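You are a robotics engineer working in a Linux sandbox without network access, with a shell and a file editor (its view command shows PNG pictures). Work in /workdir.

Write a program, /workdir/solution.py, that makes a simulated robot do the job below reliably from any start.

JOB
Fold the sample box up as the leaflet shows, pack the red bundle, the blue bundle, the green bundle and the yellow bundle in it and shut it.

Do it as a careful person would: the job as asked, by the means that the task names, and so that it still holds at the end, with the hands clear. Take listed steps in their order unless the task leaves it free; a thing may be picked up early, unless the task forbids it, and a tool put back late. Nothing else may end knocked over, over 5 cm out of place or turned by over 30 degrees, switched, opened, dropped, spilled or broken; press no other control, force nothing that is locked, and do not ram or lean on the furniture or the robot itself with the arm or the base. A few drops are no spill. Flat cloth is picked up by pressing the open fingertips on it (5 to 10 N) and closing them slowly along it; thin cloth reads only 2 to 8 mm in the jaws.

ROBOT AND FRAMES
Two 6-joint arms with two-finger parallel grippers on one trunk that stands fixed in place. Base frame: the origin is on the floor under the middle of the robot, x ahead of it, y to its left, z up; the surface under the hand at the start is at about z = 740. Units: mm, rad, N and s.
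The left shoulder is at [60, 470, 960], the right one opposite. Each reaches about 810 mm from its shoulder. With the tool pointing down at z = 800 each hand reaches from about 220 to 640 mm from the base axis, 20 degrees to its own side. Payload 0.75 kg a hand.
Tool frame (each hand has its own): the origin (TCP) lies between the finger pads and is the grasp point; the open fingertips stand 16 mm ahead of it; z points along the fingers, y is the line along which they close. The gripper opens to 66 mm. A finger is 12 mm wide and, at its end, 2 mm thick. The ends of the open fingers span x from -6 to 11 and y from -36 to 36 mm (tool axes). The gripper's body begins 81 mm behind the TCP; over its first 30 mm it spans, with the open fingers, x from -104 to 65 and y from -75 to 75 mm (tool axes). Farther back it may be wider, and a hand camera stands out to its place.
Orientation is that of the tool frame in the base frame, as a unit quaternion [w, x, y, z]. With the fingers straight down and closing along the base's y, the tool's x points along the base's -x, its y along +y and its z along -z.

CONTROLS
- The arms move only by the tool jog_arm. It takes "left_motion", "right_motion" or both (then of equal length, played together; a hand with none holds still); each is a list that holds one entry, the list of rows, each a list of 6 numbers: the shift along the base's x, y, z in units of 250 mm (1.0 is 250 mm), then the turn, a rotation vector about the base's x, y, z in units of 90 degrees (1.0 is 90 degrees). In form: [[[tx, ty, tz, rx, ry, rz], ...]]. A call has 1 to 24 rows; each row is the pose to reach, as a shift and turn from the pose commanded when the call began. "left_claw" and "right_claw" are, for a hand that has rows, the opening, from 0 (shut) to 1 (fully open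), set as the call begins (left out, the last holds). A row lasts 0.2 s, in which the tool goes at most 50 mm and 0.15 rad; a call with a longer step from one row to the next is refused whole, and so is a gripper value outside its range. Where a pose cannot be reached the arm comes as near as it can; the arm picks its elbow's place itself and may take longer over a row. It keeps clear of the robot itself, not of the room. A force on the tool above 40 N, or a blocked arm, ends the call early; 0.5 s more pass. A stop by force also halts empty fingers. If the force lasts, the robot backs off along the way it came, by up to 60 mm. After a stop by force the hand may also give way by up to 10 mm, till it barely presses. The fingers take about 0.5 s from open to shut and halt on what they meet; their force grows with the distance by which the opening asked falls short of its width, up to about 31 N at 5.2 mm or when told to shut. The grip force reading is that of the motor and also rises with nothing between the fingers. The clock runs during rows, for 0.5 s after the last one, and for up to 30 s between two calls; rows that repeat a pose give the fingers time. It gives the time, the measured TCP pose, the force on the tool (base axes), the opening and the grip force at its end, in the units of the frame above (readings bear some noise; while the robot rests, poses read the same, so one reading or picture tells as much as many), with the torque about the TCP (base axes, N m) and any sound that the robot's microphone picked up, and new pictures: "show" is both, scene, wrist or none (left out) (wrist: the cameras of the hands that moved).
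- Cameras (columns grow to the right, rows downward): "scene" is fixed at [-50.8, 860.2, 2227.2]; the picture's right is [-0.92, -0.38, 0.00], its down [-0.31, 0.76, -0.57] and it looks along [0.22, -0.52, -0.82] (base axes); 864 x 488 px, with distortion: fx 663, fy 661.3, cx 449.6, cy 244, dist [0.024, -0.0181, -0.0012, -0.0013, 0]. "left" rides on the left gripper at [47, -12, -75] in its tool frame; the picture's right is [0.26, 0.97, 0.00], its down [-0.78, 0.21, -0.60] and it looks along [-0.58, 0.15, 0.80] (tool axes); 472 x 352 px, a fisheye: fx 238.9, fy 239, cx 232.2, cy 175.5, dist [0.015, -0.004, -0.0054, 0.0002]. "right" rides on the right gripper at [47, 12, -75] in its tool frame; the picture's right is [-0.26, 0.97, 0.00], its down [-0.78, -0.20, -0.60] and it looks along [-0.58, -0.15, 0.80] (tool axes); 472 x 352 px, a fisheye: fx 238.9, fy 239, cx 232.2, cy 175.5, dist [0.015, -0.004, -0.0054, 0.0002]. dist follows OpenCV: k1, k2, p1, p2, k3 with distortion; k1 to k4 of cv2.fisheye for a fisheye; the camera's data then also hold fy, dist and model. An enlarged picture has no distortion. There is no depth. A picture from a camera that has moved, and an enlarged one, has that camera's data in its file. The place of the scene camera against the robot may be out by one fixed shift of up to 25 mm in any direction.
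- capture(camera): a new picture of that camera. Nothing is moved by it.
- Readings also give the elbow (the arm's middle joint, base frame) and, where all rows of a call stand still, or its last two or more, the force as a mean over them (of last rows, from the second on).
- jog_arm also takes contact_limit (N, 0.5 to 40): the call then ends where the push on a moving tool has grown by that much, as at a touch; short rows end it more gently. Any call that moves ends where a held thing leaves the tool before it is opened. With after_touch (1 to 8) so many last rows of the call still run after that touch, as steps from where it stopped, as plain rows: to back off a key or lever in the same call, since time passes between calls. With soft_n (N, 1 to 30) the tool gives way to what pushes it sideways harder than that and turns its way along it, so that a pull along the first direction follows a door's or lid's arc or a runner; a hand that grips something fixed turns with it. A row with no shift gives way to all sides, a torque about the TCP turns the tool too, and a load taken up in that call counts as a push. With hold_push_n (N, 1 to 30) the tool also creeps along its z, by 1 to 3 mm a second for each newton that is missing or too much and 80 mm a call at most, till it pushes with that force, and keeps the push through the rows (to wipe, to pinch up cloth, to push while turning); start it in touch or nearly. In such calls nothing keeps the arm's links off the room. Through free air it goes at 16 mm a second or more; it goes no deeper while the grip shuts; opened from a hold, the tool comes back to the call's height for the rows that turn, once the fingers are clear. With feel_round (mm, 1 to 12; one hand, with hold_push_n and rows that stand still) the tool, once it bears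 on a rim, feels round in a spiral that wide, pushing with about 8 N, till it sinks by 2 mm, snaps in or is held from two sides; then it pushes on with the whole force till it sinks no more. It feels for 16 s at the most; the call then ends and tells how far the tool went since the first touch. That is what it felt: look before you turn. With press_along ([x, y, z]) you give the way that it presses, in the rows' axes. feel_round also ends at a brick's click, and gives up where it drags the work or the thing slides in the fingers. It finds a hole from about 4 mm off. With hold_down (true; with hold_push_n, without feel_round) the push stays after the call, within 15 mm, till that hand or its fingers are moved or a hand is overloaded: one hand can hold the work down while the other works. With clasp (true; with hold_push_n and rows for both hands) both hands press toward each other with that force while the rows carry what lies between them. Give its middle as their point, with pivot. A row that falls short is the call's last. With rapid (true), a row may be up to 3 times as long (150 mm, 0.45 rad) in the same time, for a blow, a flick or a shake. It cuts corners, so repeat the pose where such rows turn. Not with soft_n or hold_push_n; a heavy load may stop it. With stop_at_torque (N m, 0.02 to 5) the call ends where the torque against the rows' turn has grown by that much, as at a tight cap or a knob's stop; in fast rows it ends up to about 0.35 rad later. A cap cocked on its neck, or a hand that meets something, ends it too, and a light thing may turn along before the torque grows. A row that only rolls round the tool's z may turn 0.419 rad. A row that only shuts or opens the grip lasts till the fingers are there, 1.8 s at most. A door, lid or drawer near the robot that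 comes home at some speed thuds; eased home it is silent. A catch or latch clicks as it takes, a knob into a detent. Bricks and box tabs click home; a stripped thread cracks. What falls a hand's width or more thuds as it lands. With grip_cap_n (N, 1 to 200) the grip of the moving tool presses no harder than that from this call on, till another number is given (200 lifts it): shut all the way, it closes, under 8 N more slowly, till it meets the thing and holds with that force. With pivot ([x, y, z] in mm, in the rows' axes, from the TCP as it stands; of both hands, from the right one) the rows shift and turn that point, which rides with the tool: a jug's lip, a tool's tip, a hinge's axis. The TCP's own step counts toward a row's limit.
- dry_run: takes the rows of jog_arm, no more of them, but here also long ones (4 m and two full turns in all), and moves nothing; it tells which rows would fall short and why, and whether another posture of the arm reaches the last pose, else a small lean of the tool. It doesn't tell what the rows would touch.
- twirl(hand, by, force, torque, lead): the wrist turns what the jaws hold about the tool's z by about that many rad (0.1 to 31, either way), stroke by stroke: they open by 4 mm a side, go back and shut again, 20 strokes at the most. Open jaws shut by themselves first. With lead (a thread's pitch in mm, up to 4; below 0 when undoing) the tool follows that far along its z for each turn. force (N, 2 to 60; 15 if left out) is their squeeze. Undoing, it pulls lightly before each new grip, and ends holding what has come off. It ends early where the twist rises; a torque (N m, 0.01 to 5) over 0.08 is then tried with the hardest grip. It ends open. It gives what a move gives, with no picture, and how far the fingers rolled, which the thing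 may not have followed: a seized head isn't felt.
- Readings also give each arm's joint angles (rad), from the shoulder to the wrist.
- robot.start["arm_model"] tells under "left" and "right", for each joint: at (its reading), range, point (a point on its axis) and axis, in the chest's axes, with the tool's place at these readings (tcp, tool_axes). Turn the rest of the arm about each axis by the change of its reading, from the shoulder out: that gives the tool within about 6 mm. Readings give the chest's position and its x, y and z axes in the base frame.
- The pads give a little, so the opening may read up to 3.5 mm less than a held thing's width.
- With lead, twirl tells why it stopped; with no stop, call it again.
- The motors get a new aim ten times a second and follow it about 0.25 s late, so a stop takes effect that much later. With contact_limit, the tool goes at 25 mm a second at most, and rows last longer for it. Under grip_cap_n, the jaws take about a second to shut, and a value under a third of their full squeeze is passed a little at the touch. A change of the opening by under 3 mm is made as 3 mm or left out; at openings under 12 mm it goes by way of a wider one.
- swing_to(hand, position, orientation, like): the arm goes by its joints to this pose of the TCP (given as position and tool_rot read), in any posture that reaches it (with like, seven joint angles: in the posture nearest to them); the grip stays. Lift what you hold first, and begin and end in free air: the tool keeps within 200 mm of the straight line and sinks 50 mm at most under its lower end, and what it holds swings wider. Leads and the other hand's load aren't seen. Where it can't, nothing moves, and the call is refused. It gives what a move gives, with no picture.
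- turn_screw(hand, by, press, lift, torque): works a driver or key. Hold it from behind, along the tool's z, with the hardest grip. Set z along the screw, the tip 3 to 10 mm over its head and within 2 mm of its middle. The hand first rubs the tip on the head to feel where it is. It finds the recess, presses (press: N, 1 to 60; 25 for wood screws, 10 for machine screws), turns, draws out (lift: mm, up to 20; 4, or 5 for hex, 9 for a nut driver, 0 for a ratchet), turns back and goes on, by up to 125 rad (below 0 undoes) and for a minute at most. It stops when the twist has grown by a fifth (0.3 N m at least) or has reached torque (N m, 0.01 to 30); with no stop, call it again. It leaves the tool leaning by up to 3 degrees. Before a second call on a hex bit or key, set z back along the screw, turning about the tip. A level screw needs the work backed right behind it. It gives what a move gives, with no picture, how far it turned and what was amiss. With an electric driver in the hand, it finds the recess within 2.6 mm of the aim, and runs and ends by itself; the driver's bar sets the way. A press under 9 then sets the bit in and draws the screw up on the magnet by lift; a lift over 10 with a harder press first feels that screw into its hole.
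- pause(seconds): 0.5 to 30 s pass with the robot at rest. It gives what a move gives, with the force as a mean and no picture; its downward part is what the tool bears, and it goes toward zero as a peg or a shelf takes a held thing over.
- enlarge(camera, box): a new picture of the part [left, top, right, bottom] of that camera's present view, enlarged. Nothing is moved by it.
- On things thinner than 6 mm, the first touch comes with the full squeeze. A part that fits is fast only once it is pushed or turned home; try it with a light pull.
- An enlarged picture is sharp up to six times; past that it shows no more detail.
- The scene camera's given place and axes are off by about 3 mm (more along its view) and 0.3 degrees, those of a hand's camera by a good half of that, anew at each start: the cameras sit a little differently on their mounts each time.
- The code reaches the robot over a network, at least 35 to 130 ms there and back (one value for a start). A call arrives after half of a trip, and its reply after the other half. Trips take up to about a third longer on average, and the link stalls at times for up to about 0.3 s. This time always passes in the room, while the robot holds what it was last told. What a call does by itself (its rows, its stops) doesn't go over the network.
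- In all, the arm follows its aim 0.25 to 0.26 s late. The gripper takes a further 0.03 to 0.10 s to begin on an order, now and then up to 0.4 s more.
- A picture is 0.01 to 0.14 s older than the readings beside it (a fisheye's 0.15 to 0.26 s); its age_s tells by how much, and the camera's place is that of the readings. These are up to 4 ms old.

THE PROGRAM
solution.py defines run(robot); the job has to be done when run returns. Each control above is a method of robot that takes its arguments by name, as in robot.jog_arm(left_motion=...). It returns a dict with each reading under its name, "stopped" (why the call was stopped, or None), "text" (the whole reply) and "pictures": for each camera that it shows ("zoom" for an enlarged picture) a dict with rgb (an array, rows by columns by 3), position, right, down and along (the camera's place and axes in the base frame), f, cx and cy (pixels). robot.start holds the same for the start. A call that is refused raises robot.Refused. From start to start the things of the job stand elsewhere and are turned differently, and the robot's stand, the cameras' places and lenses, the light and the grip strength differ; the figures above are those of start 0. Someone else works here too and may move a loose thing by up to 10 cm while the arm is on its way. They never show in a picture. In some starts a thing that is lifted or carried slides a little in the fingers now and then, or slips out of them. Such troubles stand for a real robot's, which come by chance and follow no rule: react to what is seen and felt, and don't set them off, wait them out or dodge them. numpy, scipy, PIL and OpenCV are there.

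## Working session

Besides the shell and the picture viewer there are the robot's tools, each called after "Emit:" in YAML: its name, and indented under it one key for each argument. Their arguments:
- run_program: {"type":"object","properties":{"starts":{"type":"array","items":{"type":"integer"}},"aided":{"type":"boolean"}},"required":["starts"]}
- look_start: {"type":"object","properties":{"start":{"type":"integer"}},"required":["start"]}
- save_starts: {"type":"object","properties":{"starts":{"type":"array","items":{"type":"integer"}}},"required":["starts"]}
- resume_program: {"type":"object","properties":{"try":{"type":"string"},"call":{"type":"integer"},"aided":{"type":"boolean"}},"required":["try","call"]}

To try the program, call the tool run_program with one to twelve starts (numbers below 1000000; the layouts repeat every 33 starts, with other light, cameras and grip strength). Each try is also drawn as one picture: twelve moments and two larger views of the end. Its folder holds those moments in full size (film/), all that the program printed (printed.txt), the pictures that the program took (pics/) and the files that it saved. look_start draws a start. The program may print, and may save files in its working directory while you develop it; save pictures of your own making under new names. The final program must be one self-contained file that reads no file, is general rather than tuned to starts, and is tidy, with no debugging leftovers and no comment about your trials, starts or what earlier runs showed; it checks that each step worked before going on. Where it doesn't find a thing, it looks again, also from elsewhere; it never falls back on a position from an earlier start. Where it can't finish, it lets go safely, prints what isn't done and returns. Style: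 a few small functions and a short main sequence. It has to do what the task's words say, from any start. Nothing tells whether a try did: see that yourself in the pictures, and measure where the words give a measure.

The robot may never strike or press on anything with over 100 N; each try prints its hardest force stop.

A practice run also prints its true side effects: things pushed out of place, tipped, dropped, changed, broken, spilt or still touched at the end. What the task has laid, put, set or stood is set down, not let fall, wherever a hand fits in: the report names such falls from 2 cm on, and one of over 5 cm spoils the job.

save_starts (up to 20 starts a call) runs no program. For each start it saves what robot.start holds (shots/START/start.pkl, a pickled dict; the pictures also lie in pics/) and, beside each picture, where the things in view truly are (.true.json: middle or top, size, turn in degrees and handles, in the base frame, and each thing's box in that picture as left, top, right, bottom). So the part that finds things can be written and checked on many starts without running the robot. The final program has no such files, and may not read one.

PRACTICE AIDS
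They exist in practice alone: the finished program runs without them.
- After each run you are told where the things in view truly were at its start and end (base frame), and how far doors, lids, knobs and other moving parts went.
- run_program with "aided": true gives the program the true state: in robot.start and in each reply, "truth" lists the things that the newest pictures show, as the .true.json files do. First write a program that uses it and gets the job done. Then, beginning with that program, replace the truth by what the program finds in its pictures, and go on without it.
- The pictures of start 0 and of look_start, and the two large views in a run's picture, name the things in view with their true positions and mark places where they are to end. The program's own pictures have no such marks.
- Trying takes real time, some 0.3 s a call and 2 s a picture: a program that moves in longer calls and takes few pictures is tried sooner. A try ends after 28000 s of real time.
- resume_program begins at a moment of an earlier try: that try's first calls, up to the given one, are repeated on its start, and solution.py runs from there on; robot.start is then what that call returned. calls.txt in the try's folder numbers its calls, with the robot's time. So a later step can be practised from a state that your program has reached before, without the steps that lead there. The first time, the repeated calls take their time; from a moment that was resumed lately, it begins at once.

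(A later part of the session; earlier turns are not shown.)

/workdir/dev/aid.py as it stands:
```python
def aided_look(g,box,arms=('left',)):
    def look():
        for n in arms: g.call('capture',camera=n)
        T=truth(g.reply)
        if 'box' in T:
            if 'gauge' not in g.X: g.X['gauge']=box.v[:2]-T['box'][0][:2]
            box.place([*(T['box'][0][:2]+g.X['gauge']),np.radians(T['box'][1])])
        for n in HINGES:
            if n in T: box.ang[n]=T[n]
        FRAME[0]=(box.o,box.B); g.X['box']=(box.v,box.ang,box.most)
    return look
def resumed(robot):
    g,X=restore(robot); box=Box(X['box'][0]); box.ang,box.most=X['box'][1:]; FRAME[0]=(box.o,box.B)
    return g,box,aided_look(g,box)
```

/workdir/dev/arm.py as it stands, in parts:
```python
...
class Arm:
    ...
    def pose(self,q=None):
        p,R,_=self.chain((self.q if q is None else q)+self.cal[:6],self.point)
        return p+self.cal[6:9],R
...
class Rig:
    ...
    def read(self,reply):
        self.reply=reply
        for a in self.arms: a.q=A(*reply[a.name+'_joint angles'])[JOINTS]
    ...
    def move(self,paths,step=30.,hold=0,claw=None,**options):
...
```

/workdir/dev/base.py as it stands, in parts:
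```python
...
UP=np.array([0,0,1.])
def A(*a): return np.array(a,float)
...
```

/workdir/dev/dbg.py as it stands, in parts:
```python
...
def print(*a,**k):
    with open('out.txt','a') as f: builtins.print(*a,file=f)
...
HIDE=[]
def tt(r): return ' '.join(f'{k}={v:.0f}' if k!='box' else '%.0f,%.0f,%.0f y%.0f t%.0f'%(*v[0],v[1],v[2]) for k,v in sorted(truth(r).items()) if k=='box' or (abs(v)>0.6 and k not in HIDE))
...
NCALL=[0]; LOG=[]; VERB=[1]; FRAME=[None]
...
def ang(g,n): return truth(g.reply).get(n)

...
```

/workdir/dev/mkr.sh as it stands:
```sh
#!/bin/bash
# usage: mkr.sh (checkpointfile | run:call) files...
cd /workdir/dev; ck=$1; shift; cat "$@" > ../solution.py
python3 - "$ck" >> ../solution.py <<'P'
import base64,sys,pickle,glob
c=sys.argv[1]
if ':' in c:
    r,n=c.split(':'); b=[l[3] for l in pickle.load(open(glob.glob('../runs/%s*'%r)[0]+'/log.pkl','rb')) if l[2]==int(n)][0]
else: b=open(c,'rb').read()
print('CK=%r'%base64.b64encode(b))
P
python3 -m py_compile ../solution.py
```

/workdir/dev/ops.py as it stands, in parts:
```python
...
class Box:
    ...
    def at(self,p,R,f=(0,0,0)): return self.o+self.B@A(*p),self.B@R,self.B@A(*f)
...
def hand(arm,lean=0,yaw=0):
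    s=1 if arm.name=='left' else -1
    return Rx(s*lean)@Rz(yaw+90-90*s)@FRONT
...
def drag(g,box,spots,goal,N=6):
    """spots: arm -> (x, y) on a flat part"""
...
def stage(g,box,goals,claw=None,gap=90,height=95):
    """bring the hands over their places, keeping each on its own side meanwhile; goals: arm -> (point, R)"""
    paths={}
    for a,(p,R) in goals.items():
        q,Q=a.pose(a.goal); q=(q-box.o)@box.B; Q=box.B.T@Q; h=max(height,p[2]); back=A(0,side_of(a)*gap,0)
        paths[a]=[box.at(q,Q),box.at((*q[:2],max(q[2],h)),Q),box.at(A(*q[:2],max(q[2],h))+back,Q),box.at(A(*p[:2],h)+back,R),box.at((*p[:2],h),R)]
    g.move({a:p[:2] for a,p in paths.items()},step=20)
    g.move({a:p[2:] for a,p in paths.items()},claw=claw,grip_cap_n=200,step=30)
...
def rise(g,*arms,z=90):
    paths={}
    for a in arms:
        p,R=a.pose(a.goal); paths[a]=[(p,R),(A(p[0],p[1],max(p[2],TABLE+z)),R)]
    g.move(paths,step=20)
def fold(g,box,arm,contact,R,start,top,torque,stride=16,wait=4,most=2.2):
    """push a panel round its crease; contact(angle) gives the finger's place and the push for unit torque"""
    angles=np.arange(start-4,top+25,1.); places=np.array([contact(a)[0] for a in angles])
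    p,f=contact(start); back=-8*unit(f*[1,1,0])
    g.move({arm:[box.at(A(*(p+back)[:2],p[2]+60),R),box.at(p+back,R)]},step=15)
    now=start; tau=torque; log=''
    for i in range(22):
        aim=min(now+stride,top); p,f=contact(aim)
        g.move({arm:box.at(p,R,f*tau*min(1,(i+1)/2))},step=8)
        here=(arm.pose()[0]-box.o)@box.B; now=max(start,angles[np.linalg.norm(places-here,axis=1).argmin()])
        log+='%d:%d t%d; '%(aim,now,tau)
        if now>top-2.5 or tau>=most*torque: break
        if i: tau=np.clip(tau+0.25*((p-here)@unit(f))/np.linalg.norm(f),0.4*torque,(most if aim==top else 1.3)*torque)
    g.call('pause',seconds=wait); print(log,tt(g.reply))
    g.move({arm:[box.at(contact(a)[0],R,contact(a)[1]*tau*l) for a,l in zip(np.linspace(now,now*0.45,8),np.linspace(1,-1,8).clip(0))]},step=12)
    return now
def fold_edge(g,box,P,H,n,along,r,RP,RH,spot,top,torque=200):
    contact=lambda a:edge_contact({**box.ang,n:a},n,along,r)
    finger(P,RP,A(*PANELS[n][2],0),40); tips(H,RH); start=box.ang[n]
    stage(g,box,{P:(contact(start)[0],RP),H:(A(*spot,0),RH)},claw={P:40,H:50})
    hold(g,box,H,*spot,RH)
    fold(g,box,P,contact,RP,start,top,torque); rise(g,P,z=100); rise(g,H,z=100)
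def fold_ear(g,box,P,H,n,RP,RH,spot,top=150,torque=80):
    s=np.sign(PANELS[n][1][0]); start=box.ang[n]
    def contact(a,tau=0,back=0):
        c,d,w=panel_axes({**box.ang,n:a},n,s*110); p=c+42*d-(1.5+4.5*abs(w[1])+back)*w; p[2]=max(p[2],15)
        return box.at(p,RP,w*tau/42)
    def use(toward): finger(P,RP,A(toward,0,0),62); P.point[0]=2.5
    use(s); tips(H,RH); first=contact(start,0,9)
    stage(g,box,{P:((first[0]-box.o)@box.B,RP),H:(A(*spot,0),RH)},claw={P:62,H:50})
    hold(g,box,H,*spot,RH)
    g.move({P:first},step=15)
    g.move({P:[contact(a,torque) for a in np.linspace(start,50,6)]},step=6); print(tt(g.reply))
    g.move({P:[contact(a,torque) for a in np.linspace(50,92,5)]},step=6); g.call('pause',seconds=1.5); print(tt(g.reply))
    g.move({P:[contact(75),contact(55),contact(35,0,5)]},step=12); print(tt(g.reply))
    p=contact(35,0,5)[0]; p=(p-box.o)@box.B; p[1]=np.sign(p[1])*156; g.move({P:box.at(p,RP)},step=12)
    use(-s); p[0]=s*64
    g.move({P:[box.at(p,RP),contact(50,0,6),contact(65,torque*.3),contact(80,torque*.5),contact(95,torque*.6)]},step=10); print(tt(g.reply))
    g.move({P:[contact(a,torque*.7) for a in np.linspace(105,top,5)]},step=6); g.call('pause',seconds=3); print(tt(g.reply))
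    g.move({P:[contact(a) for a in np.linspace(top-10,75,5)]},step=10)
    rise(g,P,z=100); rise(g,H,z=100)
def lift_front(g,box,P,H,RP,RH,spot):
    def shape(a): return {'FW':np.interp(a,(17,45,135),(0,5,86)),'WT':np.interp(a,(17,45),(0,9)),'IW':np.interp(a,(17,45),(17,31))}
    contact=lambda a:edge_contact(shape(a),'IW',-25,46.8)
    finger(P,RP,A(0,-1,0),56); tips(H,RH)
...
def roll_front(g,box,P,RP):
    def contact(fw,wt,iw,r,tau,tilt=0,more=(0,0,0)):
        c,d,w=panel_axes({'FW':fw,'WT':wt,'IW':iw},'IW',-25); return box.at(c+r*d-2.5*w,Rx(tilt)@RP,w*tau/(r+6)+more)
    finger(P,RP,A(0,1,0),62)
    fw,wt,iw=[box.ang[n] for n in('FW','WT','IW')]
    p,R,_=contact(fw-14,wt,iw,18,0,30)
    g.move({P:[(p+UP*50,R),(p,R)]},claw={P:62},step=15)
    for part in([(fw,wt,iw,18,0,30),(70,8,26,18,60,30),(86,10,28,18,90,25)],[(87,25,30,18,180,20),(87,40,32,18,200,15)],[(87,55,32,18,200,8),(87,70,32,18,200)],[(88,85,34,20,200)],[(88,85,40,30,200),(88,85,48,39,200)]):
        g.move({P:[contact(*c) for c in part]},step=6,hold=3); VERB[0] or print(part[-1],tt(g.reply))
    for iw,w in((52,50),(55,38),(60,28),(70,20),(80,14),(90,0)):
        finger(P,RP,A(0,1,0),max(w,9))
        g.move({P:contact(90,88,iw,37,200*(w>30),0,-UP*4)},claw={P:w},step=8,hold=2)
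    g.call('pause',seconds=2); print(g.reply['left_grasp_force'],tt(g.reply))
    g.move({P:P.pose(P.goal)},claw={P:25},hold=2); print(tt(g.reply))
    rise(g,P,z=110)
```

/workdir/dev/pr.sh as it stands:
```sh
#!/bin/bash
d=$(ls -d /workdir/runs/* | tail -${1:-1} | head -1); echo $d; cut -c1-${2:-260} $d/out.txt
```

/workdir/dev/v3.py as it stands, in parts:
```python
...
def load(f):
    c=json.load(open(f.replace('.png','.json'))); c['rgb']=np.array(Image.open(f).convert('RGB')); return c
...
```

```bash
cd /workdir/dev; python3 - <<'E'
s=open('ops.py').read()
s=s.replace("""    p,R,_=contact(fw-14,wt,iw,18,0,30)
    g.move({P:[(p+UP*50,R),(p,R)]},claw={P:62},step=15)""","""    p,R,_=contact(fw,wt,iw,18,0,30); out=box.B@A(0,-1,0)
    g.move({P:[(p+out*45+UP*55,R),(p+out*30,R)]},claw={P:62},step=15)""")
open('ops.py','w').write(s)
E
cat > e17.py <<'E'
@guarded
def run(robot):
    g,box,look=resumed(robot); L,R=g.arms; HIDE[:]=['LB','RB','RW','LW']; VERB[0]=1; look()
    roll_front(g,box,L,hand(L,0,90)); look(); print(tt(g.reply),NCALL[0])
E
./mkr.sh 041:184 base.py model.py fit0.py arm.py dbg.py cal0.py ops.py aid.py e17.py
```

```text
(no output)
```

Emit:
resume_program:
  try: "041_start22"
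  call: 184
  aided: true

```text
start 22: the program ran to its end; ended at 305 s after 7 calls; force stops 1, the hardest at 40 N; side effects: postbox is still touched; postbox inner is still touched; picture: runs/042_start22/film.png
truly, at the start (base frame, mm): sample box middle [466.0, 52.0, 741.0], turned -178.0 degrees; bundle middle [358.0, 374.0, 752.0], turned 55.0 degrees; sample box inside top [466.0, 51.0, 743.0], turned -178.0 degrees; bundle middle [468.0, 373.0, 752.0], turned -111.0 degrees; bundle middle [384.0, -366.0, 752.0], turned 105.0 degrees; bundle middle [566.0, -363.0, 752.0], turned 108.0 degrees; sample box right lid wing middle [365.0, -183.0, 741.0], turned to 0.0 degrees (shut 90.0, open 0.0); sample box right back ear middle [350.0, -68.0, 741.0], turned to 0.0 degrees (shut 90.0, open 0.0); sample box right front ear middle [340.0, 165.0, 741.0], turned to -0.0 degrees (shut 90.0, open 0.0); sample box inner wall middle [458.0, 224.0, 741.0], turned to 0.0 degrees (shut 90.0, open 0.0); sample box wall top middle [460.0, 196.0, 741.0], turned to -0.0 degrees (shut 90.0, open 0.0); sample box front wall middle [461.0, 169.0, 741.0], turned to -0.0 degrees (shut 90.0, open 0.0); sample box lid middle [476.0, -175.0, 741.0], turned to 0.0 degrees (shut 90.0, open 0.0); sample box back wall middle [471.0, -64.0, 741.0], turned to -0.0 degrees (shut 90.0, open 0.0); sample box right side middle [345.0, 47.0, 741.0], turned to 0.0 degrees (shut 90.0, open 0.0); sample box lid flap middle [480.0, -281.0, 741.0], turned to 0.0 degrees (shut 90.0, open 0.0)
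truly, at the end (base frame, mm): sample box middle [414.0, 91.0, 741.0], turned -179.0 degrees; bundle middle [358.0, 374.0, 752.0], turned 55.0 degrees; sample box inside top [414.0, 90.0, 743.0], turned -179.0 degrees; bundle middle [468.0, 373.0, 752.0], turned -111.0 degrees; bundle middle [384.0, -366.0, 752.0], turned 105.0 degrees; bundle middle [566.0, -363.0, 752.0], turned 108.0 degrees; sample box wall top middle [413.0, 178.0, 793.0], turned to 39.5 degrees (shut 90.0, open 0.0); sample box inner wall middle [414.0, 152.0, 795.0], turned to 48.9 degrees (shut 90.0, open 0.0); sample box front wall middle [413.0, 182.0, 766.0], turned to 92.6 degrees (shut 90.0, open 0.0); sample box left front ear middle [486.0, 171.0, 770.0], turned to 108.1 degrees (shut 90.0, open 0.0); sample box right side middle [314.0, 90.0, 766.0], turned to 81.4 degrees (shut 90.0, open 0.0); sample box right back ear middle [315.0, -25.0, 766.0], turned to -1.0 degrees (shut 90.0, open 0.0); sample box back wall middle [415.0, -25.0, 742.0], turned to 0.0 degrees (shut 90.0, open 0.0); sample box right front ear middle [341.0, 170.0, 770.0], turned to 107.8 degrees (shut 90.0, open 0.0); sample box left side middle [514.0, 92.0, 766.0], turned to 81.6 degrees (shut 90.0, open 0.0); sample box left back ear middle [520.0, -23.0, 765.0], turned to -9.7 degrees (shut 90.0, open 0.0)
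truly, parts that move: sample box right lid wing turns from 90 (shut) to 0 (open) degrees: 0 at the start, 0 to 13.9 on the way, 13.9 at the end; sample box right back ear turns from 90 (shut) to 0 (open) degrees: 0 at the start, -1 to 0 on the way, -1 at the end; sample box right front ear turns from 90 (shut) to 0 (open) degrees: -0 at the start, -0 to 107.8 on the way, 107.8 at the end; sample box inner wall turns from 90 (shut) to 0 (open) degrees: 0 at the start, 0 to 51.3 on the way, 48.9 at the end; sample box wall top turns from 90 (shut) to 0 (open) degrees: -0 at the start, -0.7 to 39.5 on the way, 39.5 at the end; sample box front wall turns from 90 (shut) to 0 (open) degrees: -0 at the start, -0 to 93.1 on the way, 92.6 at the end; sample box lid turns from 90 (shut) to 0 (open) degrees: 0 at the start, 0 to 0 on the way, -0 at the end; sample box back wall turns from 90 (shut) to 0 (open) degrees: -0 at the start, -0 to -0 on the way, 0 at the end
```

```bash
cd /workdir/dev; ./pr.sh 1 200
```

```text
/workdir/runs/042_start22
186 l -24.1,-170.6,56.3 e 0.9,-0.4,-0.6 F -2,-1,3 w62   | FW=45 IW=20 LF=86 LS=82 RF=88 RS=80 WT=1 413,92,741 y-179 t0
187 l -22.0,-84.9,71.4 e 3.0,1.4,-2.1 F 9,-8,4 w62   | FW=91 IW=23 LF=91 LS=82 RF=91 RS=80 WT=5 413,92,741 y-179 t0
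188 l -22.5,-72.1,61.7 e 2.5,2.0,-3.0 F 7,-7,8 w62   | FW=93 IW=41 LF=112 LS=81 RF=107 RS=80 WT=24 413,92,741 y-179 t0
189 l -22.7,-68.8,55.4 e 2.3,0.9,2.6 F 10,-6,18 w62   | FW=93 IW=48 LF=111 LS=81 RF=106 RS=80 WT=38 413,92,741 y-179 t0
190 l -23.5,-68.1,54.8 e 1.5,-0.6,10.3 F 15,-9,26 w61   | FW=93 IW=51 LF=109 LS=81 RF=107 RS=81 WT=38 413,92,741 y-179 t0
191 l -25.0,-67.3,55.3 e -0.0,-11.9,27.7 F -8,6,3 w62   | FW=93 IW=49 LF=108 LS=82 RF=108 RS=81 WT=40 414,91,741 y-179 t0
   STOP stopped in row 3 (left hand): the force on the tool passed its limit at 40 N (the readings are from after the stop); the commanded pose is now the measured one []
FAILED Failed('stopped in row 3 (left hand): the force on the tool passed its limit at 40 N (the readings are from after the stop); the commanded pose is now the measured one')
wall 35 calls 191
```

```bash
cd /workdir/dev; python3 - <<'E'
s=open('ops.py').read()
s=s.replace("f*tau*min(1,(i+1)/2))","f*tau*min(1,(aim-start)/(0.7*start+10)))")
s=s.replace("""    g.move({P:[contact(a) for a in np.linspace(top-10,75,5)]},step=10)
""","""    g.move({P:[contact(a) for a in np.linspace(top-10,75,5)]},step=10)
    p=(P.pose(P.goal)[0]-box.o)@box.B; e=np.sign(p[1]); g.move({P:box.at((p[0],p[1],62),RP)},step=20); use(s)
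    g.move({P:[box.at((s*112,e*45,62),RP),box.at((s*108,e*45,36),RP),box.at((s*95.5,e*45,36),RP,(-2*s,0,0)),box.at((s*95.5,e*45,36),RP,(-2*s,0,0))]},step=12); print(tt(g.reply))
    g.move({P:box.at((s*110,e*45,36),RP)},step=8)
""")
s=s.replace("); print(tt(g.reply))\n    g.move({P:[contact","  )\n    g.move({P:[contact")
open('ops.py','w').write(s)
E
cat > e15.py <<'E'
@guarded
def run(robot):
    g,box,look=resumed(robot); L,R=g.arms; VERB[0]=0; look(); HIDE[:]=['RW','LW','IW','WT']
    fold_edge(g,box,L,R,'LS',0,49.3,hand(L,35),hand(R,35),(35,0),154); look(); print(tt(g.reply),NCALL[0])
    fold_edge(g,box,R,L,'RS',0,49.3,hand(R,35),hand(L,35),(-35,0),157); look(); print(tt(g.reply),NCALL[0])
    for n,x in(('LF',25),('RF',-25)):
        fold_ear(g,box,L,R,n,hand(L,35),hand(R,35),(x,20),148); look(); print('done',tt(g.reply),NCALL[0]); assert box.ang[n]>60
    for n,x in(('LB',25),('RB',-25)):
        fold_ear(g,box,R,L,n,hand(R,35),hand(L,35),(x,-20),148); look(); print('done',tt(g.reply),NCALL[0]); assert box.ang[n]>60
    HIDE[:]=['LB','RB','RW','LW']
    lift_front(g,box,L,R,hand(L,0,90),hand(R,35),(45,25)); look(); print('done',tt(g.reply),NCALL[0])
E
./mkr.sh 038:135 base.py model.py fit0.py arm.py dbg.py cal0.py ops.py aid.py e15.py
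```

```text
(no output)
```

Emit:
resume_program:
  try: "038_start22"
  call: 135
  aided: true

```text
start 22: the program ran to its end; ended at 353 s after 90 calls; force stops 0; side effects: postbox is still touched; postbox left back ear is still touched; picture: runs/043_start22/film.png
truly, at the start (base frame, mm): sample box middle [466.0, 52.0, 741.0], turned -178.0 degrees; bundle middle [358.0, 374.0, 752.0], turned 55.0 degrees; sample box inside top [466.0, 51.0, 743.0], turned -178.0 degrees; bundle middle [468.0, 373.0, 752.0], turned -111.0 degrees; bundle middle [384.0, -366.0, 752.0], turned 105.0 degrees; bundle middle [566.0, -363.0, 752.0], turned 108.0 degrees; sample box right lid wing middle [365.0, -183.0, 741.0], turned to 0.0 degrees (shut 90.0, open 0.0); sample box right back ear middle [350.0, -68.0, 741.0], turned to 0.0 degrees (shut 90.0, open 0.0); sample box right front ear middle [340.0, 165.0, 741.0], turned to -0.0 degrees (shut 90.0, open 0.0); sample box inner wall middle [458.0, 224.0, 741.0], turned to 0.0 degrees (shut 90.0, open 0.0); sample box wall top middle [460.0, 196.0, 741.0], turned to -0.0 degrees (shut 90.0, open 0.0); sample box front wall middle [461.0, 169.0, 741.0], turned to -0.0 degrees (shut 90.0, open 0.0); sample box lid middle [476.0, -175.0, 741.0], turned to 0.0 degrees (shut 90.0, open 0.0); sample box back wall middle [471.0, -64.0, 741.0], turned to -0.0 degrees (shut 90.0, open 0.0); sample box right side middle [345.0, 47.0, 741.0], turned to 0.0 degrees (shut 90.0, open 0.0); sample box lid flap middle [480.0, -281.0, 741.0], turned to 0.0 degrees (shut 90.0, open 0.0)
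truly, at the end (base frame, mm): sample box middle [414.0, 88.0, 741.0], turned -179.0 degrees; bundle middle [358.0, 374.0, 752.0], turned 55.0 degrees; sample box inside top [414.0, 86.0, 743.0], turned -179.0 degrees; bundle middle [468.0, 373.0, 752.0], turned -111.0 degrees; bundle middle [384.0, -366.0, 752.0], turned 105.0 degrees; bundle middle [566.0, -363.0, 752.0], turned 108.0 degrees; sample box left back ear middle [484.0, 6.0, 765.0], turned to 99.2 degrees (shut 90.0, open 0.0); sample box right side middle [318.0, 86.0, 766.0], turned to 91.9 degrees (shut 90.0, open 0.0); sample box right front ear middle [345.0, 176.0, 765.0], turned to 86.4 degrees (shut 90.0, open 0.0); sample box back wall middle [416.0, -28.0, 741.0], turned to 0.0 degrees (shut 90.0, open 0.0); sample box left side middle [509.0, 90.0, 766.0], turned to 91.9 degrees (shut 90.0, open 0.0); sample box front wall middle [411.0, 204.0, 742.0], turned to 0.1 degrees (shut 90.0, open 0.0); sample box left front ear middle [478.0, 181.0, 765.0], turned to 83.5 degrees (shut 90.0, open 0.0); sample box wall top middle [410.0, 232.0, 742.0], turned to -0.6 degrees (shut 90.0, open 0.0); sample box left lid wing middle [530.0, -140.0, 746.0], turned to 12.8 degrees (shut 90.0, open 0.0); sample box inner wall middle [409.0, 258.0, 748.0], turned to 16.9 degrees (shut 90.0, open 0.0)
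truly, parts that move: sample box right lid wing turns from 90 (shut) to 0 (open) degrees: 0 at the start, 0 to 13.9 on the way, 13.9 at the end; sample box right back ear turns from 90 (shut) to 0 (open) degrees: 0 at the start, -65.6 to 0 on the way, -33.6 at the end; sample box right front ear turns from 90 (shut) to 0 (open) degrees: -0 at the start, -65.7 to 151.6 on the way, 86.4 at the end; sample box inner wall turns from 90 (shut) to 0 (open) degrees: 0 at the start, 0 to 16.9 on the way, 16.9 at the end; sample box wall top turns from 90 (shut) to 0 (open) degrees: -0 at the start, -0.7 to -0 on the way, -0.6 at the end; sample box front wall turns from 90 (shut) to 0 (open) degrees: -0 at the start, -0 to 0.1 on the way, 0.1 at the end; sample box lid turns from 90 (shut) to 0 (open) degrees: 0 at the start, 0 to 0 on the way, -0 at the end; sample box back wall turns from 90 (shut) to 0 (open) degrees: -0 at the start, -0 to -0 on the way, 0 at the end
```

```bash
cd /workdir/dev; ./pr.sh 1 250
```

```text
/workdir/runs/043_start22
101:103 t200; 119:125 t200; 141:139 t166; 154:145 t174; 154:146 t219; 154:146 t258; 154:148 t295; 154:149 t326; 154:148 t347; 154:152 t375;  LB=-73 LF=-73 LS=159 RB=-1 RF=-1 RS=83 411,90,741 y-179 t0
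LB=-39 LF=-39 LS=94 RB=-1 RF=-1 RS=83 411,91,742 y-179 t0 156
98:101 t200; 117:122 t200; 138:140 t170; 156:146 t161; 157:148 t224; 157:151 t273; 157:152 t308; 157:154 t338;  LB=-39 LF=-39 LS=94 RB=-66 RF=-66 RS=157 413,89,741 y-179 t0
LB=-39 LF=-39 LS=94 RB=-34 RF=-34 RS=92 413,89,742 y-179 t0 174
LF=52 LS=92 RB=-34 RF=-34 RS=92 413,89,741 y-179 t0
LF=84 LS=92 RB=-34 RF=-34 RS=92 413,90,741 y-179 t0
done LF=84 LS=92 RB=-34 RF=-34 RS=92 413,90,742 y-179 t0 194
LB=-39 LF=84 LS=92 RB=-34 RF=51 RS=92 413,90,741 y-179 t0
LB=-39 LF=84 LS=92 RB=-34 RF=86 RS=92 413,90,741 y-179 t0
done LB=-39 LF=84 LS=92 RB=-34 RF=86 RS=92 413,89,742 y-179 t0 214
LF=84 LS=92 RF=86 RS=92 414,88,741 y-179 t0
FAILED Failed('right arm cannot reach [485.  33. 755.] (15)')
wall 138 calls 225
```

```bash
cd /workdir/dev; python3 - <<'E'
s=open('ops.py').read()
i=s.index("    for part in([(fw,wt,iw,18,0,30)"); j=s.index("        g.move({P:[contact(*c) for c in part]}")
s=s[:i]+"""    for part in([(fw,wt,iw,18,0,30),(70,8,26,18,60,30),(86,10,30,18,90,25)],[(88,25,38,17,180,20),(88,40,44,16,200,15)],[(88,55,46,15,220,8),(88,70,46,15,220)],[(89,85,46,15,220)],[(89,85,46,28,200),(89,85,50,39,200)]):
"""+s[j:]
open('ops.py','w').write(s)
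E
cat > e17.py <<'E'
@guarded
def run(robot):
    g,box,look=resumed(robot); L,R=g.arms; HIDE[:]=['LB','RB','RW','LW']; VERB[0]=0; look()
    lift_front(g,box,L,R,hand(L,0,90),hand(R,35),(45,30)); look(); print('done',tt(g.reply),NCALL[0]); VERB[0]=1
    roll_front(g,box,L,hand(L,0,90)); look(); print(tt(g.reply),NCALL[0])
E
./mkr.sh 043:214 base.py model.py fit0.py arm.py dbg.py cal0.py ops.py aid.py e17.py
```

```text
(no output)
```

Emit:
resume_program:
  try: "043_start22"
  call: 214
  aided: true

```text
start 22: the program ran to its end; ended at 388 s after 30 calls; force stops 0; side effects: postbox is still touched; picture: runs/044_start22/film.png
truly, at the start (base frame, mm): sample box middle [466.0, 52.0, 741.0], turned -178.0 degrees; bundle middle [358.0, 374.0, 752.0], turned 55.0 degrees; sample box inside top [466.0, 51.0, 743.0], turned -178.0 degrees; bundle middle [468.0, 373.0, 752.0], turned -111.0 degrees; bundle middle [384.0, -366.0, 752.0], turned 105.0 degrees; bundle middle [566.0, -363.0, 752.0], turned 108.0 degrees; sample box right lid wing middle [365.0, -183.0, 741.0], turned to 0.0 degrees (shut 90.0, open 0.0); sample box right back ear middle [350.0, -68.0, 741.0], turned to 0.0 degrees (shut 90.0, open 0.0); sample box right front ear middle [340.0, 165.0, 741.0], turned to -0.0 degrees (shut 90.0, open 0.0); sample box inner wall middle [458.0, 224.0, 741.0], turned to 0.0 degrees (shut 90.0, open 0.0); sample box wall top middle [460.0, 196.0, 741.0], turned to -0.0 degrees (shut 90.0, open 0.0); sample box front wall middle [461.0, 169.0, 741.0], turned to -0.0 degrees (shut 90.0, open 0.0); sample box lid middle [476.0, -175.0, 741.0], turned to 0.0 degrees (shut 90.0, open 0.0); sample box back wall middle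 [471.0, -64.0, 741.0], turned to -0.0 degrees (shut 90.0, open 0.0); sample box right side middle [345.0, 47.0, 741.0], turned to 0.0 degrees (shut 90.0, open 0.0); sample box lid flap middle [480.0, -281.0, 741.0], turned to 0.0 degrees (shut 90.0, open 0.0)
truly, at the end (base frame, mm): sample box middle [413.0, 90.0, 741.0], turned -178.0 degrees; bundle middle [358.0, 374.0, 752.0], turned 55.0 degrees; sample box inside top [413.0, 88.0, 743.0], turned -178.0 degrees; bundle middle [468.0, 373.0, 752.0], turned -111.0 degrees; bundle middle [384.0, -366.0, 752.0], turned 105.0 degrees; bundle middle [566.0, -363.0, 752.0], turned 108.0 degrees; sample box right side middle [317.0, 87.0, 766.0], turned to 90.0 degrees (shut 90.0, open 0.0); sample box inner wall middle [410.0, 190.0, 799.0], turned to 42.5 degrees (shut 90.0, open 0.0); sample box wall top middle [410.0, 211.0, 783.0], turned to 55.4 degrees (shut 90.0, open 0.0); sample box back wall middle [416.0, -26.0, 742.0], turned to 0.0 degrees (shut 90.0, open 0.0); sample box right back ear middle [304.0, -24.0, 766.0], turned to -33.6 degrees (shut 90.0, open 0.0); sample box left front ear middle [478.0, 181.0, 766.0], turned to 87.3 degrees (shut 90.0, open 0.0); sample box front wall middle [410.0, 197.0, 761.0], turned to 51.1 degrees (shut 90.0, open 0.0); sample box right front ear middle [343.0, 178.0, 766.0], turned to 87.3 degrees (shut 90.0, open 0.0); sample box left side middle [510.0, 93.0, 766.0], turned to 90.0 degrees (shut 90.0, open 0.0); sample box left back ear middle [530.0, -17.0, 766.0], turned to -38.9 degrees (shut 90.0, open 0.0)
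truly, parts that move: sample box right lid wing turns from 90 (shut) to 0 (open) degrees: 0 at the start, 0 to 13.9 on the way, 13.9 at the end; sample box right back ear turns from 90 (shut) to 0 (open) degrees: 0 at the start, -65.6 to 0 on the way, -33.6 at the end; sample box right front ear turns from 90 (shut) to 0 (open) degrees: -0 at the start, -65.7 to 151.6 on the way, 87.3 at the end; sample box inner wall turns from 90 (shut) to 0 (open) degrees: 0 at the start, 0 to 78.4 on the way, 42.5 at the end; sample box wall top turns from 90 (shut) to 0 (open) degrees: -0 at the start, -0.7 to 96.7 on the way, 55.4 at the end; sample box front wall turns from 90 (shut) to 0 (open) degrees: -0 at the start, -0 to 90.5 on the way, 51.1 at the end; sample box lid turns from 90 (shut) to 0 (open) degrees: 0 at the start, 0 to 0 on the way, -0 at the end; sample box back wall turns from 90 (shut) to 0 (open) degrees: -0 at the start, -0 to -0 on the way, 0 at the end
```

```bash
cd /workdir/dev; ./pr.sh 1 250
```

```text
/workdir/runs/044_start22
IW=17 LF=84 LS=92 RF=86 RS=92 413,89,741 y-179 t0
89 FW=41 IW=38 LF=85 LS=89 RF=87 RS=90 WT=13 413,89,741 y-179 t0
   CLOSE 224 6
135 FW=85 IW=34 LF=89 LS=88 RF=89 RS=90 WT=10 413,89,741 y-179 t0
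done FW=46 IW=19 LF=85 LS=88 RF=87 RS=90 WT=1 413,89,741 y-179 t0 228
229 l -24.1,-170.1,56.4 e 0.9,-0.8,-1.3 F -0,-1,3 w62   | FW=46 IW=19 LF=85 LS=88 RF=87 RS=90 WT=1 413,89,741 y-179 t0
230 l -21.8,-84.9,71.5 e 3.2,0.9,-1.8 F 9,-8,4 w62   | FW=90 IW=24 LF=90 LS=88 RF=90 RS=90 WT=6 413,89,741 y-179 t0
231 l -22.3,-71.5,56.7 e 2.7,2.1,-3.9 F 6,-4,8 w63   | FW=90 IW=41 LF=90 LS=88 RF=90 RS=90 WT=43 413,89,741 y-179 t0
232 l -22.5,-76.5,43.9 e 2.5,-4.3,-5.3 F 8,-1,12 w63   | FW=84 IW=41 LF=89 LS=90 RF=89 RS=90 WT=81 413,89,741 y-179 t0
233 l -22.9,-76.8,41.9 e 2.1,-4.3,-1.6 F -2,9,15 w63   | FW=85 IW=55 LF=89 LS=90 RF=89 RS=90 WT=77 413,89,741 y-179 t0
234 l -29.5,-61.3,21.7 e -4.6,-5.5,-4.2 F -3,3,3 w62   | FW=88 IW=48 LF=90 LS=90 RF=90 RS=90 WT=93 413,89,741 y-179 t0
235 l -26.6,-68.5,15.2 e -1.6,-9.5,-8.8 F 4,-1,4 w51   | FW=89 IW=57 LF=90 LS=90 RF=90 RS=90 WT=97 413,89,741 y-179 t0
236 l -26.4,-72.1,15.1 e -1.5,-11.7,-7.5 F 8,-4,6 w38   | FW=89 IW=63 LF=90 LS=90 RF=90 RS=90 WT=96 413,90,741 y-179 t0
237 l -22.6,-66.6,15.5 e 2.4,-3.6,-5.2 F 7,-6,6 w28   | FW=90 IW=55 LF=90 LS=90 RF=90 RS=90 WT=96 413,91,741 y-178 t0
238 l -23.1,-73.3,15.3 e 1.9,-4.8,-2.0 F -3,1,12 w22   | FW=89 IW=62 LF=90 LS=90 RF=90 RS=90 WT=96 413,90,741 y-179 t0
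239 l -23.7,-77.1,15.6 e 1.3,-2.5,0.5 F -3,2,13 w21   | FW=89 IW=65 LF=90 LS=90 RF=90 RS=90 WT=95 413,90,741 y-179 t0
240 l -23.0,-80.4,14.9 e 1.9,0.5,1.1 F -5,5,5 w19   | FW=89 IW=76 LF=90 LS=90 RF=90 RS=90 WT=87 413,90,741 y-179 t0
23.1 FW=89 IW=78 LF=90 LS=90 RF=90 RS=90 WT=86 413,90,741 y-179 t0
242 l -23.6,-80.4,15.9 e 1.4,0.5,2.0 F 3,-1,-2 w25   | FW=88 IW=74 LF=90 LS=90 RF=90 RS=90 WT=85 413,90,741 y-179 t0
FW=88 IW=74 LF=90 LS=90 RF=90 RS=90 WT=85 413,90,741 y-179 t0
243 l -26.0,-82.3,107.4 e -1.1,-1.4,-2.6 F 1,-0,-5 w25   | FW=51 IW=42 LF=87 LS=90 RF=87 RS=90 WT=55 413,90,741 y-178 t0
FW=51 IW=42 LF=87 LS=90 RF=87 RS=90 WT=55 413,90,741 y-178 t0 244
wall 156 calls 244
```

```bash
cd /workdir/dev; cat > e18.py <<'E'
@guarded
def run(robot):
    g,box,look=resumed(robot); L,R=g.arms; HIDE[:]=['LB','RB','RW','LW']; VERB[0]=1; look()
    RP=hand(L,0,90); L.point=A(2.5,0,0)
    def go(y,z,w,f,hold=3): g.move({L:box.at((-25,y,z),RP,f)},claw={L:w},step=8,hold=hold)
    go(-82,15,24,(0,0,0)); go(-82,8,24,(0,0,-10)); go(-86,8,0,(0,0,-3),6); go(-88,8,0,(0,-8,0),6); go(-88,10,0,(0,-8,8),6); go(-88,8,0,(0,0,0),6);  go(-88,10,0,(0,-8,12),6); go(-88,8,0,(0,0,-10),6)
    print(g.reply['text'][-400:])
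    go(-88,10,25,(0,0,0)); rise(g,L,z=110); look(); print(tt(g.reply))
E
./mkr.sh 044:241 base.py model.py fit0.py arm.py dbg.py cal0.py ops.py aid.py e18.py
```

```text
(no output)
```

Emit:
resume_program:
  try: "044_start22"
  call: 241
  aided: true

```text
start 22: the program ran to its end; ended at 406 s after 12 calls; force stops 0; side effects: postbox is still touched; picture: runs/045_start22/film.png
truly, at the start (base frame, mm): sample box middle [466.0, 52.0, 741.0], turned -178.0 degrees; bundle middle [358.0, 374.0, 752.0], turned 55.0 degrees; sample box inside top [466.0, 51.0, 743.0], turned -178.0 degrees; bundle middle [468.0, 373.0, 752.0], turned -111.0 degrees; bundle middle [384.0, -366.0, 752.0], turned 105.0 degrees; bundle middle [566.0, -363.0, 752.0], turned 108.0 degrees; sample box right lid wing middle [365.0, -183.0, 741.0], turned to 0.0 degrees (shut 90.0, open 0.0); sample box right back ear middle [350.0, -68.0, 741.0], turned to 0.0 degrees (shut 90.0, open 0.0); sample box right front ear middle [340.0, 165.0, 741.0], turned to -0.0 degrees (shut 90.0, open 0.0); sample box inner wall middle [458.0, 224.0, 741.0], turned to 0.0 degrees (shut 90.0, open 0.0); sample box wall top middle [460.0, 196.0, 741.0], turned to -0.0 degrees (shut 90.0, open 0.0); sample box front wall middle [461.0, 169.0, 741.0], turned to -0.0 degrees (shut 90.0, open 0.0); sample box lid middle [476.0, -175.0, 741.0], turned to 0.0 degrees (shut 90.0, open 0.0); sample box back wall middle [471.0, -64.0, 741.0], turned to -0.0 degrees (shut 90.0, open 0.0); sample box right side middle [345.0, 47.0, 741.0], turned to 0.0 degrees (shut 90.0, open 0.0); sample box lid flap middle [480.0, -281.0, 741.0], turned to 0.0 degrees (shut 90.0, open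 0.0)
truly, at the end (base frame, mm): sample box middle [412.0, 93.0, 741.0], turned -178.0 degrees; bundle middle [358.0, 374.0, 752.0], turned 55.0 degrees; sample box inside top [412.0, 92.0, 743.0], turned -178.0 degrees; bundle middle [468.0, 373.0, 752.0], turned -111.0 degrees; bundle middle [384.0, -366.0, 752.0], turned 105.0 degrees; bundle middle [566.0, -363.0, 752.0], turned 108.0 degrees; sample box right side middle [316.0, 89.0, 766.0], turned to 90.0 degrees (shut 90.0, open 0.0); sample box wall top middle [408.0, 182.0, 791.0], turned to 75.4 degrees (shut 90.0, open 0.0); sample box back wall middle [417.0, -23.0, 742.0], turned to 0.0 degrees (shut 90.0, open 0.0); sample box right back ear middle [305.0, -22.0, 766.0], turned to -33.6 degrees (shut 90.0, open 0.0); sample box inner wall middle [408.0, 178.0, 768.0], turned to 103.5 degrees (shut 90.0, open 0.0); sample box front wall middle [408.0, 185.0, 766.0], turned to 89.6 degrees (shut 90.0, open 0.0); sample box left side middle [508.0, 98.0, 766.0], turned to 90.0 degrees (shut 90.0, open 0.0); sample box left back ear middle [530.0, -11.0, 766.0], turned to -38.9 degrees (shut 90.0, open 0.0); sample box lid middle [422.0, -134.0, 742.0], turned to -0.0 degrees (shut 90.0, open 0.0); sample box right lid wing middle [312.0, -142.0, 746.0], turned to 14.0 degrees (shut 90.0, open 0.0)
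truly, parts that move: sample box right lid wing turns from 90 (shut) to 0 (open) degrees: 0 at the start, 0 to 14 on the way, 14 at the end; sample box right back ear turns from 90 (shut) to 0 (open) degrees: 0 at the start, -33.6 to 0 on the way, -33.6 at the end; sample box right front ear turns from 90 (shut) to 0 (open) degrees: -0 at the start, -0 to 90 on the way, 89.6 at the end; sample box inner wall turns from 90 (shut) to 0 (open) degrees: 0 at the start, 0 to 109.4 on the way, 103.5 at the end; sample box wall top turns from 90 (shut) to 0 (open) degrees: -0 at the start, -0.6 to 96.7 on the way, 75.4 at the end; sample box front wall turns from 90 (shut) to 0 (open) degrees: -0 at the start, -0 to 90.5 on the way, 89.6 at the end; sample box lid turns from 90 (shut) to 0 (open) degrees: 0 at the start, 0 to 0 on the way, -0 at the end; sample box back wall turns from 90 (shut) to 0 (open) degrees: -0 at the start, -0 to 1.4 on the way, 0 at the end
```

```bash
cd /workdir/dev; ./pr.sh 1 250
```

```text
/workdir/runs/045_start22
243 l -23.4,-82.2,16.4 e 1.6,-0.2,1.4 F 10,-8,1 w24   | FW=88 IW=71 LF=90 LS=90 RF=90 RS=90 WT=86 413,90,741 y-179 t0
244 l -22.7,-80.9,2.3 e 2.3,1.1,-5.7 F 4,-4,12 w25   | FW=89 IW=70 LF=90 LS=90 RF=90 RS=90 WT=91 413,90,741 y-179 t0
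245 l -22.9,-88.6,2.2 e 2.1,-2.6,-5.8 F -8,7,-5 w8   | FW=90 IW=109 LF=90 LS=90 RF=90 RS=90 WT=71 413,90,741 y-179 t0
246 l -20.7,-90.0,1.5 e 4.3,-2.0,-6.5 F -5,15,-8 w8   | FW=90 IW=109 LF=90 LS=90 RF=90 RS=90 WT=71 413,91,741 y-178 t0
247 l -17.9,-92.7,2.6 e 7.1,-4.7,-7.4 F -2,13,-15 w8   | FW=90 IW=109 LF=90 LS=90 RF=90 RS=90 WT=71 411,94,742 y-177 t0
248 l -19.9,-92.4,1.8 e 5.1,-4.4,-6.2 F 2,-2,5 w8   | FW=90 IW=109 LF=90 LS=90 RF=90 RS=90 WT=71 412,93,741 y-178 t0
249 l -18.5,-93.4,6.4 e 6.5,-5.4,-3.6 F -1,13,-16 w8   | BW=1 FW=90 IW=109 LF=90 LS=90 RF=90 RS=90 WT=71 411,94,744 y-177 t1
250 l -19.6,-93.0,1.8 e 5.4,-5.0,-6.2 F 8,-6,16 w8   | FW=90 IW=107 LF=90 LS=90 RF=90 RS=90 WT=73 412,94,741 y-177 t0
right_mean force: [0.2, 2.17, 18.43]
right_wrist_torque: [0.1, 0.08, -0.08]
right_gripper_width: 29.8
right_grasp_force: 0.2
right_joint angles: [0.941, 0.89, 0.0, 1.316, 0.742, 0.522, -1.232]
right_elbow: [220.0, -251.0, 1103.0]
left joints allow a turn about the tool's z of: [3.665, -2.269]
chest position: [-0.3, -0.0, 959.9]
chest axes: [[1.0, 0.0, 0.0005], [0.0, 1.0, 0.0], [-0.0005, 0.0, 1.0]]
251 l -23.2,-95.1,5.1 e 1.8,-7.1,-4.9 F -3,2,-6 w25   | FW=90 IW=104 LF=90 LS=90 RF=90 RS=90 WT=75 412,93,741 y-178 t0
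252 l -27.2,-92.1,106.4 e -2.2,-4.1,-3.6 F 0,-2,-7 w25   | FW=90 IW=104 LF=90 LS=90 RF=90 RS=90 WT=75 412,93,741 y-178 t0
FW=90 IW=104 LF=90 LS=90 RF=90 RS=90 WT=75 412,93,741 y-178 t0
wall 71 calls 253
```

```bash
cd /workdir/dev; python3 - <<'E'
import pickle,glob
for r in('044','045'):
    LOG=pickle.load(open(glob.glob('../runs/%s*'%r)[0]+'/log.pkl','rb'))
    ks=set(LOG[1][1])
    for l in LOG:
        x={k:v for k,v in l[1].items() if k not in ks and 'mean' not in k and 'allow' not in k and k!='truth'}
        if x and l[0]!='capture': print(l[2],str(x)[:200])
print(ks)
E
tail -15 ../runs/045*/calls.txt | cut -c1-200
cat > e18.py <<'E'
@guarded
def run(robot):
    g,box,look=resumed(robot); L,R=g.arms; HIDE[:]=['LB','RB','RW','LW']; VERB[0]=1; look()
    RP=hand(L,0); L.point=A(2.5,0,0)
    stage(g,box,{L:(A(0,-86.5,70),RP),R:(A(0,100,95),hand(R,35))},claw={L:60},gap=40)
    def go(z,f,hold=3): g.move({L:box.at((0,-86.5,z),RP,(0,0,-f))},step=8,hold=hold); print({k:v for k,v in g.reply.items() if 'sound' in k or 'micro' in k})
    go(60,0); go(52,5); go(52,12); go(52,18); go(52,22,10); go(52,0); go(70,0); look(); print(tt(g.reply))
E
./mkr.sh 045:253 base.py model.py fit0.py arm.py dbg.py cal0.py ops.py aid.py e18.py
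```

```text
{'right_grasp_force', 'right_elbow', 'left_elbow', 'chest axes', 'right_wrist_torque', 'right_gripper_width', 'left_gripper_width', 'truth', 'left_wrist_torque', 'left_grasp_force', 'stopped', 'right_joint angles', 't', 'left_mean force', 'right_tool_rot', 'left_contact_force', 'right_position', 'left_joint angles', 'left_position', 'right_mean force', 'left_tool_rot', "left joints allow a turn about the tool's z of", 'right_contact_force', 'chest position'}
239 380.3 s jog_arm
240 382.0 s jog_arm
241 384.6 s pause
242 384.7 s capture
243 386.1 s jog_arm
244 387.9 s jog_arm
245 390.1 s jog_arm
246 392.4 s jog_arm
247 394.6 s jog_arm
248 397.0 s jog_arm
249 399.4 s jog_arm
250 402.2 s jog_arm
251 404.0 s jog_arm
252 406.1 s jog_arm
253 406.1 s capture
```

Emit:
resume_program:
  try: "045_start22"
  call: 253
  aided: true

```text
start 22: the program ran to its end; ended at 428 s after 11 calls; force stops 0; side effects: none; picture: runs/046_start22/film.png
truly, at the start (base frame, mm): sample box middle [466.0, 52.0, 741.0], turned -178.0 degrees; bundle middle [358.0, 374.0, 752.0], turned 55.0 degrees; sample box inside top [466.0, 51.0, 743.0], turned -178.0 degrees; bundle middle [468.0, 373.0, 752.0], turned -111.0 degrees; bundle middle [384.0, -366.0, 752.0], turned 105.0 degrees; bundle middle [566.0, -363.0, 752.0], turned 108.0 degrees; sample box right lid wing middle [365.0, -183.0, 741.0], turned to 0.0 degrees (shut 90.0, open 0.0); sample box right back ear middle [350.0, -68.0, 741.0], turned to 0.0 degrees (shut 90.0, open 0.0); sample box right front ear middle [340.0, 165.0, 741.0], turned to -0.0 degrees (shut 90.0, open 0.0); sample box inner wall middle [458.0, 224.0, 741.0], turned to 0.0 degrees (shut 90.0, open 0.0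); sample box wall top middle [460.0, 196.0, 741.0], turned to -0.0 degrees (shut 90.0, open 0.0); sample box front wall middle [461.0, 169.0, 741.0], turned to -0.0 degrees (shut 90.0, open 0.0); sample box lid middle [476.0, -175.0, 741.0], turned to 0.0 degrees (shut 90.0, open 0.0); sample box back wall middle [471.0, -64.0, 741.0], turned to -0.0 degrees (shut 90.0, open 0.0); sample box right side middle [345.0, 47.0, 741.0], turned to 0.0 degrees (shut 90.0, open 0.0); sample box lid flap middle [480.0, -281.0, 741.0], turned to 0.0 degrees (shut 90.0, open 0.0)
truly, at the end (base frame, mm): sample box middle [411.0, 93.0, 742.0], turned -177.0 degrees; bundle middle [358.0, 374.0, 752.0], turned 55.0 degrees; sample box inside top [411.0, 91.0, 743.0], turned -177.0 degrees; bundle middle [468.0, 373.0, 752.0], turned -111.0 degrees; bundle middle [384.0, -366.0, 752.0], turned 105.0 degrees; bundle middle [566.0, -363.0, 752.0], turned 108.0 degrees; sample box wall top middle [407.0, 181.0, 791.0], turned to 90.5 degrees (shut 90.0, open 0.0); sample box inner wall middle [408.0, 178.0, 766.0], turned to 88.6 degrees (shut 90.0, open 0.0); sample box front wall middle [407.0, 185.0, 766.0], turned to 89.4 degrees (shut 90.0, open 0.0); sample box back wall middle [417.0, -23.0, 742.0], turned to -0.0 degrees (shut 90.0, open 0.0); sample box left side middle [508.0, 97.0, 766.0], turned to 90.0 degrees (shut 90.0, open 0.0); sample box right back ear middle [305.0, -23.0, 766.0], turned to -33.6 degrees (shut 90.0, open 0.0); sample box right side middle [315.0, 89.0, 766.0], turned to 90.0 degrees (shut 90.0, open 0.0); sample box left back ear middle [530.0, -11.0, 766.0], turned to -38.9 degrees (shut 90.0, open 0.0); sample box lid middle [422.0, -134.0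, 741.0], turned to 0.0 degrees (shut 90.0, open 0.0); sample box right lid wing middle [311.0, -142.0, 746.0], turned to 14.0 degrees (shut 90.0, open 0.0)
truly, parts that move: sample box right lid wing turns from 90 (shut) to 0 (open) degrees: 0 at the start, 0 to 14 on the way, 14 at the end; sample box right back ear turns from 90 (shut) to 0 (open) degrees: 0 at the start, -33.6 to 0 on the way, -33.6 at the end; sample box right front ear turns from 90 (shut) to 0 (open) degrees: -0 at the start, -0 to -0 on the way, -0 at the end; sample box inner wall turns from 90 (shut) to 0 (open) degrees: 0 at the start, 0 to 109.4 on the way, 88.6 at the end; sample box wall top turns from 90 (shut) to 0 (open) degrees: -0 at the start, -0 to 90.8 on the way, 90.5 at the end; sample box front wall turns from 90 (shut) to 0 (open) degrees: -0 at the start, -0 to 90.5 on the way, 89.4 at the end; sample box lid turns from 90 (shut) to 0 (open) degrees: 0 at the start, 0 to 0 on the way, 0 at the end; sample box back wall turns from 90 (shut) to 0 (open) degrees: -0 at the start, -0 to 1.4 on the way, -0 at the end
```

```bash
cd /workdir/dev; ./pr.sh 1 250
```

```text
/workdir/runs/046_start22
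255 l -30.0,-88.3,107.9 e -2.6,-3.8,-2.1 F -2,0,-6 w25  r 48.2,31.5,92.4 e 3.5,-1.8,-2.6 F 0,0,-6 w30   | FW=90 IW=103 LS=90 RS=90 WT=76 412,93,742 y-178 t0
256 l -0.6,-88.3,94.7 e -0.6,-1.8,-0.3 F 9,-8,1 w60  r 0.6,99.0,94.8 e 0.6,-1.0,-0.2 F 9,8,2 w30   | FW=90 IW=103 LS=90 RS=90 WT=76 412,93,742 y-178 t0
257 l -1.1,-87.7,59.4 e -1.1,-1.2,-0.6 F -2,1,3 w60   | FW=90 IW=103 LS=90 RS=90 WT=76 412,93,742 y-178 t0
{}
   SOUND ['heard: click, click']
258 l -0.2,-88.3,51.9 e -0.2,-1.8,-0.1 F 2,-2,15 w60   | FW=90 IW=97 LS=90 RS=90 WT=82 412,93,742 y-178 t0
{}
259 l -0.1,-87.8,51.0 e -0.1,-1.3,-1.0 F -0,-0,20 w60   | FW=90 IW=90 LS=90 RS=90 WT=89 412,93,742 y-177 t0
{}
260 l 0.1,-88.1,50.5 e 0.1,-1.6,-1.5 F -5,3,27 w60   | FW=90 IW=89 LS=90 RS=90 WT=90 412,93,742 y-178 t0
{}
261 l 0.1,-88.1,50.9 e 0.1,-1.6,-1.1 F -5,2,32 w60   | FW=90 IW=89 LS=90 RS=90 WT=90 412,93,742 y-178 t0
{}
262 l 0.4,-88.4,50.5 e 0.4,-1.9,-1.5 F 1,-2,4 w61   | FW=89 IW=89 LS=90 RS=90 WT=90 412,93,742 y-178 t0
{}
263 l -0.4,-87.2,67.7 e -0.4,-0.6,-2.3 F 0,-1,-6 w60   | FW=89 IW=89 LS=90 RS=90 WT=90 411,93,742 y-177 t0
{}
FW=89 IW=89 LS=90 RS=90 WT=90 411,93,742 y-177 t0
wall 40 calls 264
```

```bash
cd /workdir/dev; cat > e19.py <<'E'
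@guarded
def run(robot):
    g,box,look=resumed(robot); L,R=g.arms; HIDE[:]=['LF','RF','FW','IW','WT','LS','RS']; VERB[0]=0; look=aided_look(g,box,('left','right')); look()
    def shift(goal,spots):
        stage(g,box,{a:(A(*spots[a],0),hand(a,25)) for a in spots},gap=0); drag(g,box,spots,goal); look(); print(box.v,NCALL[0])
    shift(A(394,160,np.pi),{L:(0,0),R:(0,270)})
    fold_edge(g,box,R,L,'LW',240,41,hand(R,35),hand(L,35),(35,230),150); look(); print(tt(g.reply),NCALL[0])
    fold_edge(g,box,R,L,'RW',240,41,hand(R,35),hand(L,35),(-35,220),150); look(); print(tt(g.reply),NCALL[0])
    fold_edge(g,box,R,L,'FL',0,40.7,hand(R,0,-90),hand(L,35),(0,190),155); look(); print(tt(g.reply),NCALL[0])
    shift(A(394,45,np.pi),{L:(0,0),R:(0,230)})
    for n,x in(('LB',25),('RB',-25)):
        fold_ear(g,box,R,L,n,hand(R,35),hand(L,20),(x,0),148); look(); print('done',tt(g.reply),NCALL[0]); assert box.ang[n]>60
E
./mkr.sh 046:264 base.py model.py fit0.py arm.py dbg.py cal0.py ops.py aid.py e19.py
```

```text
(no output)
```

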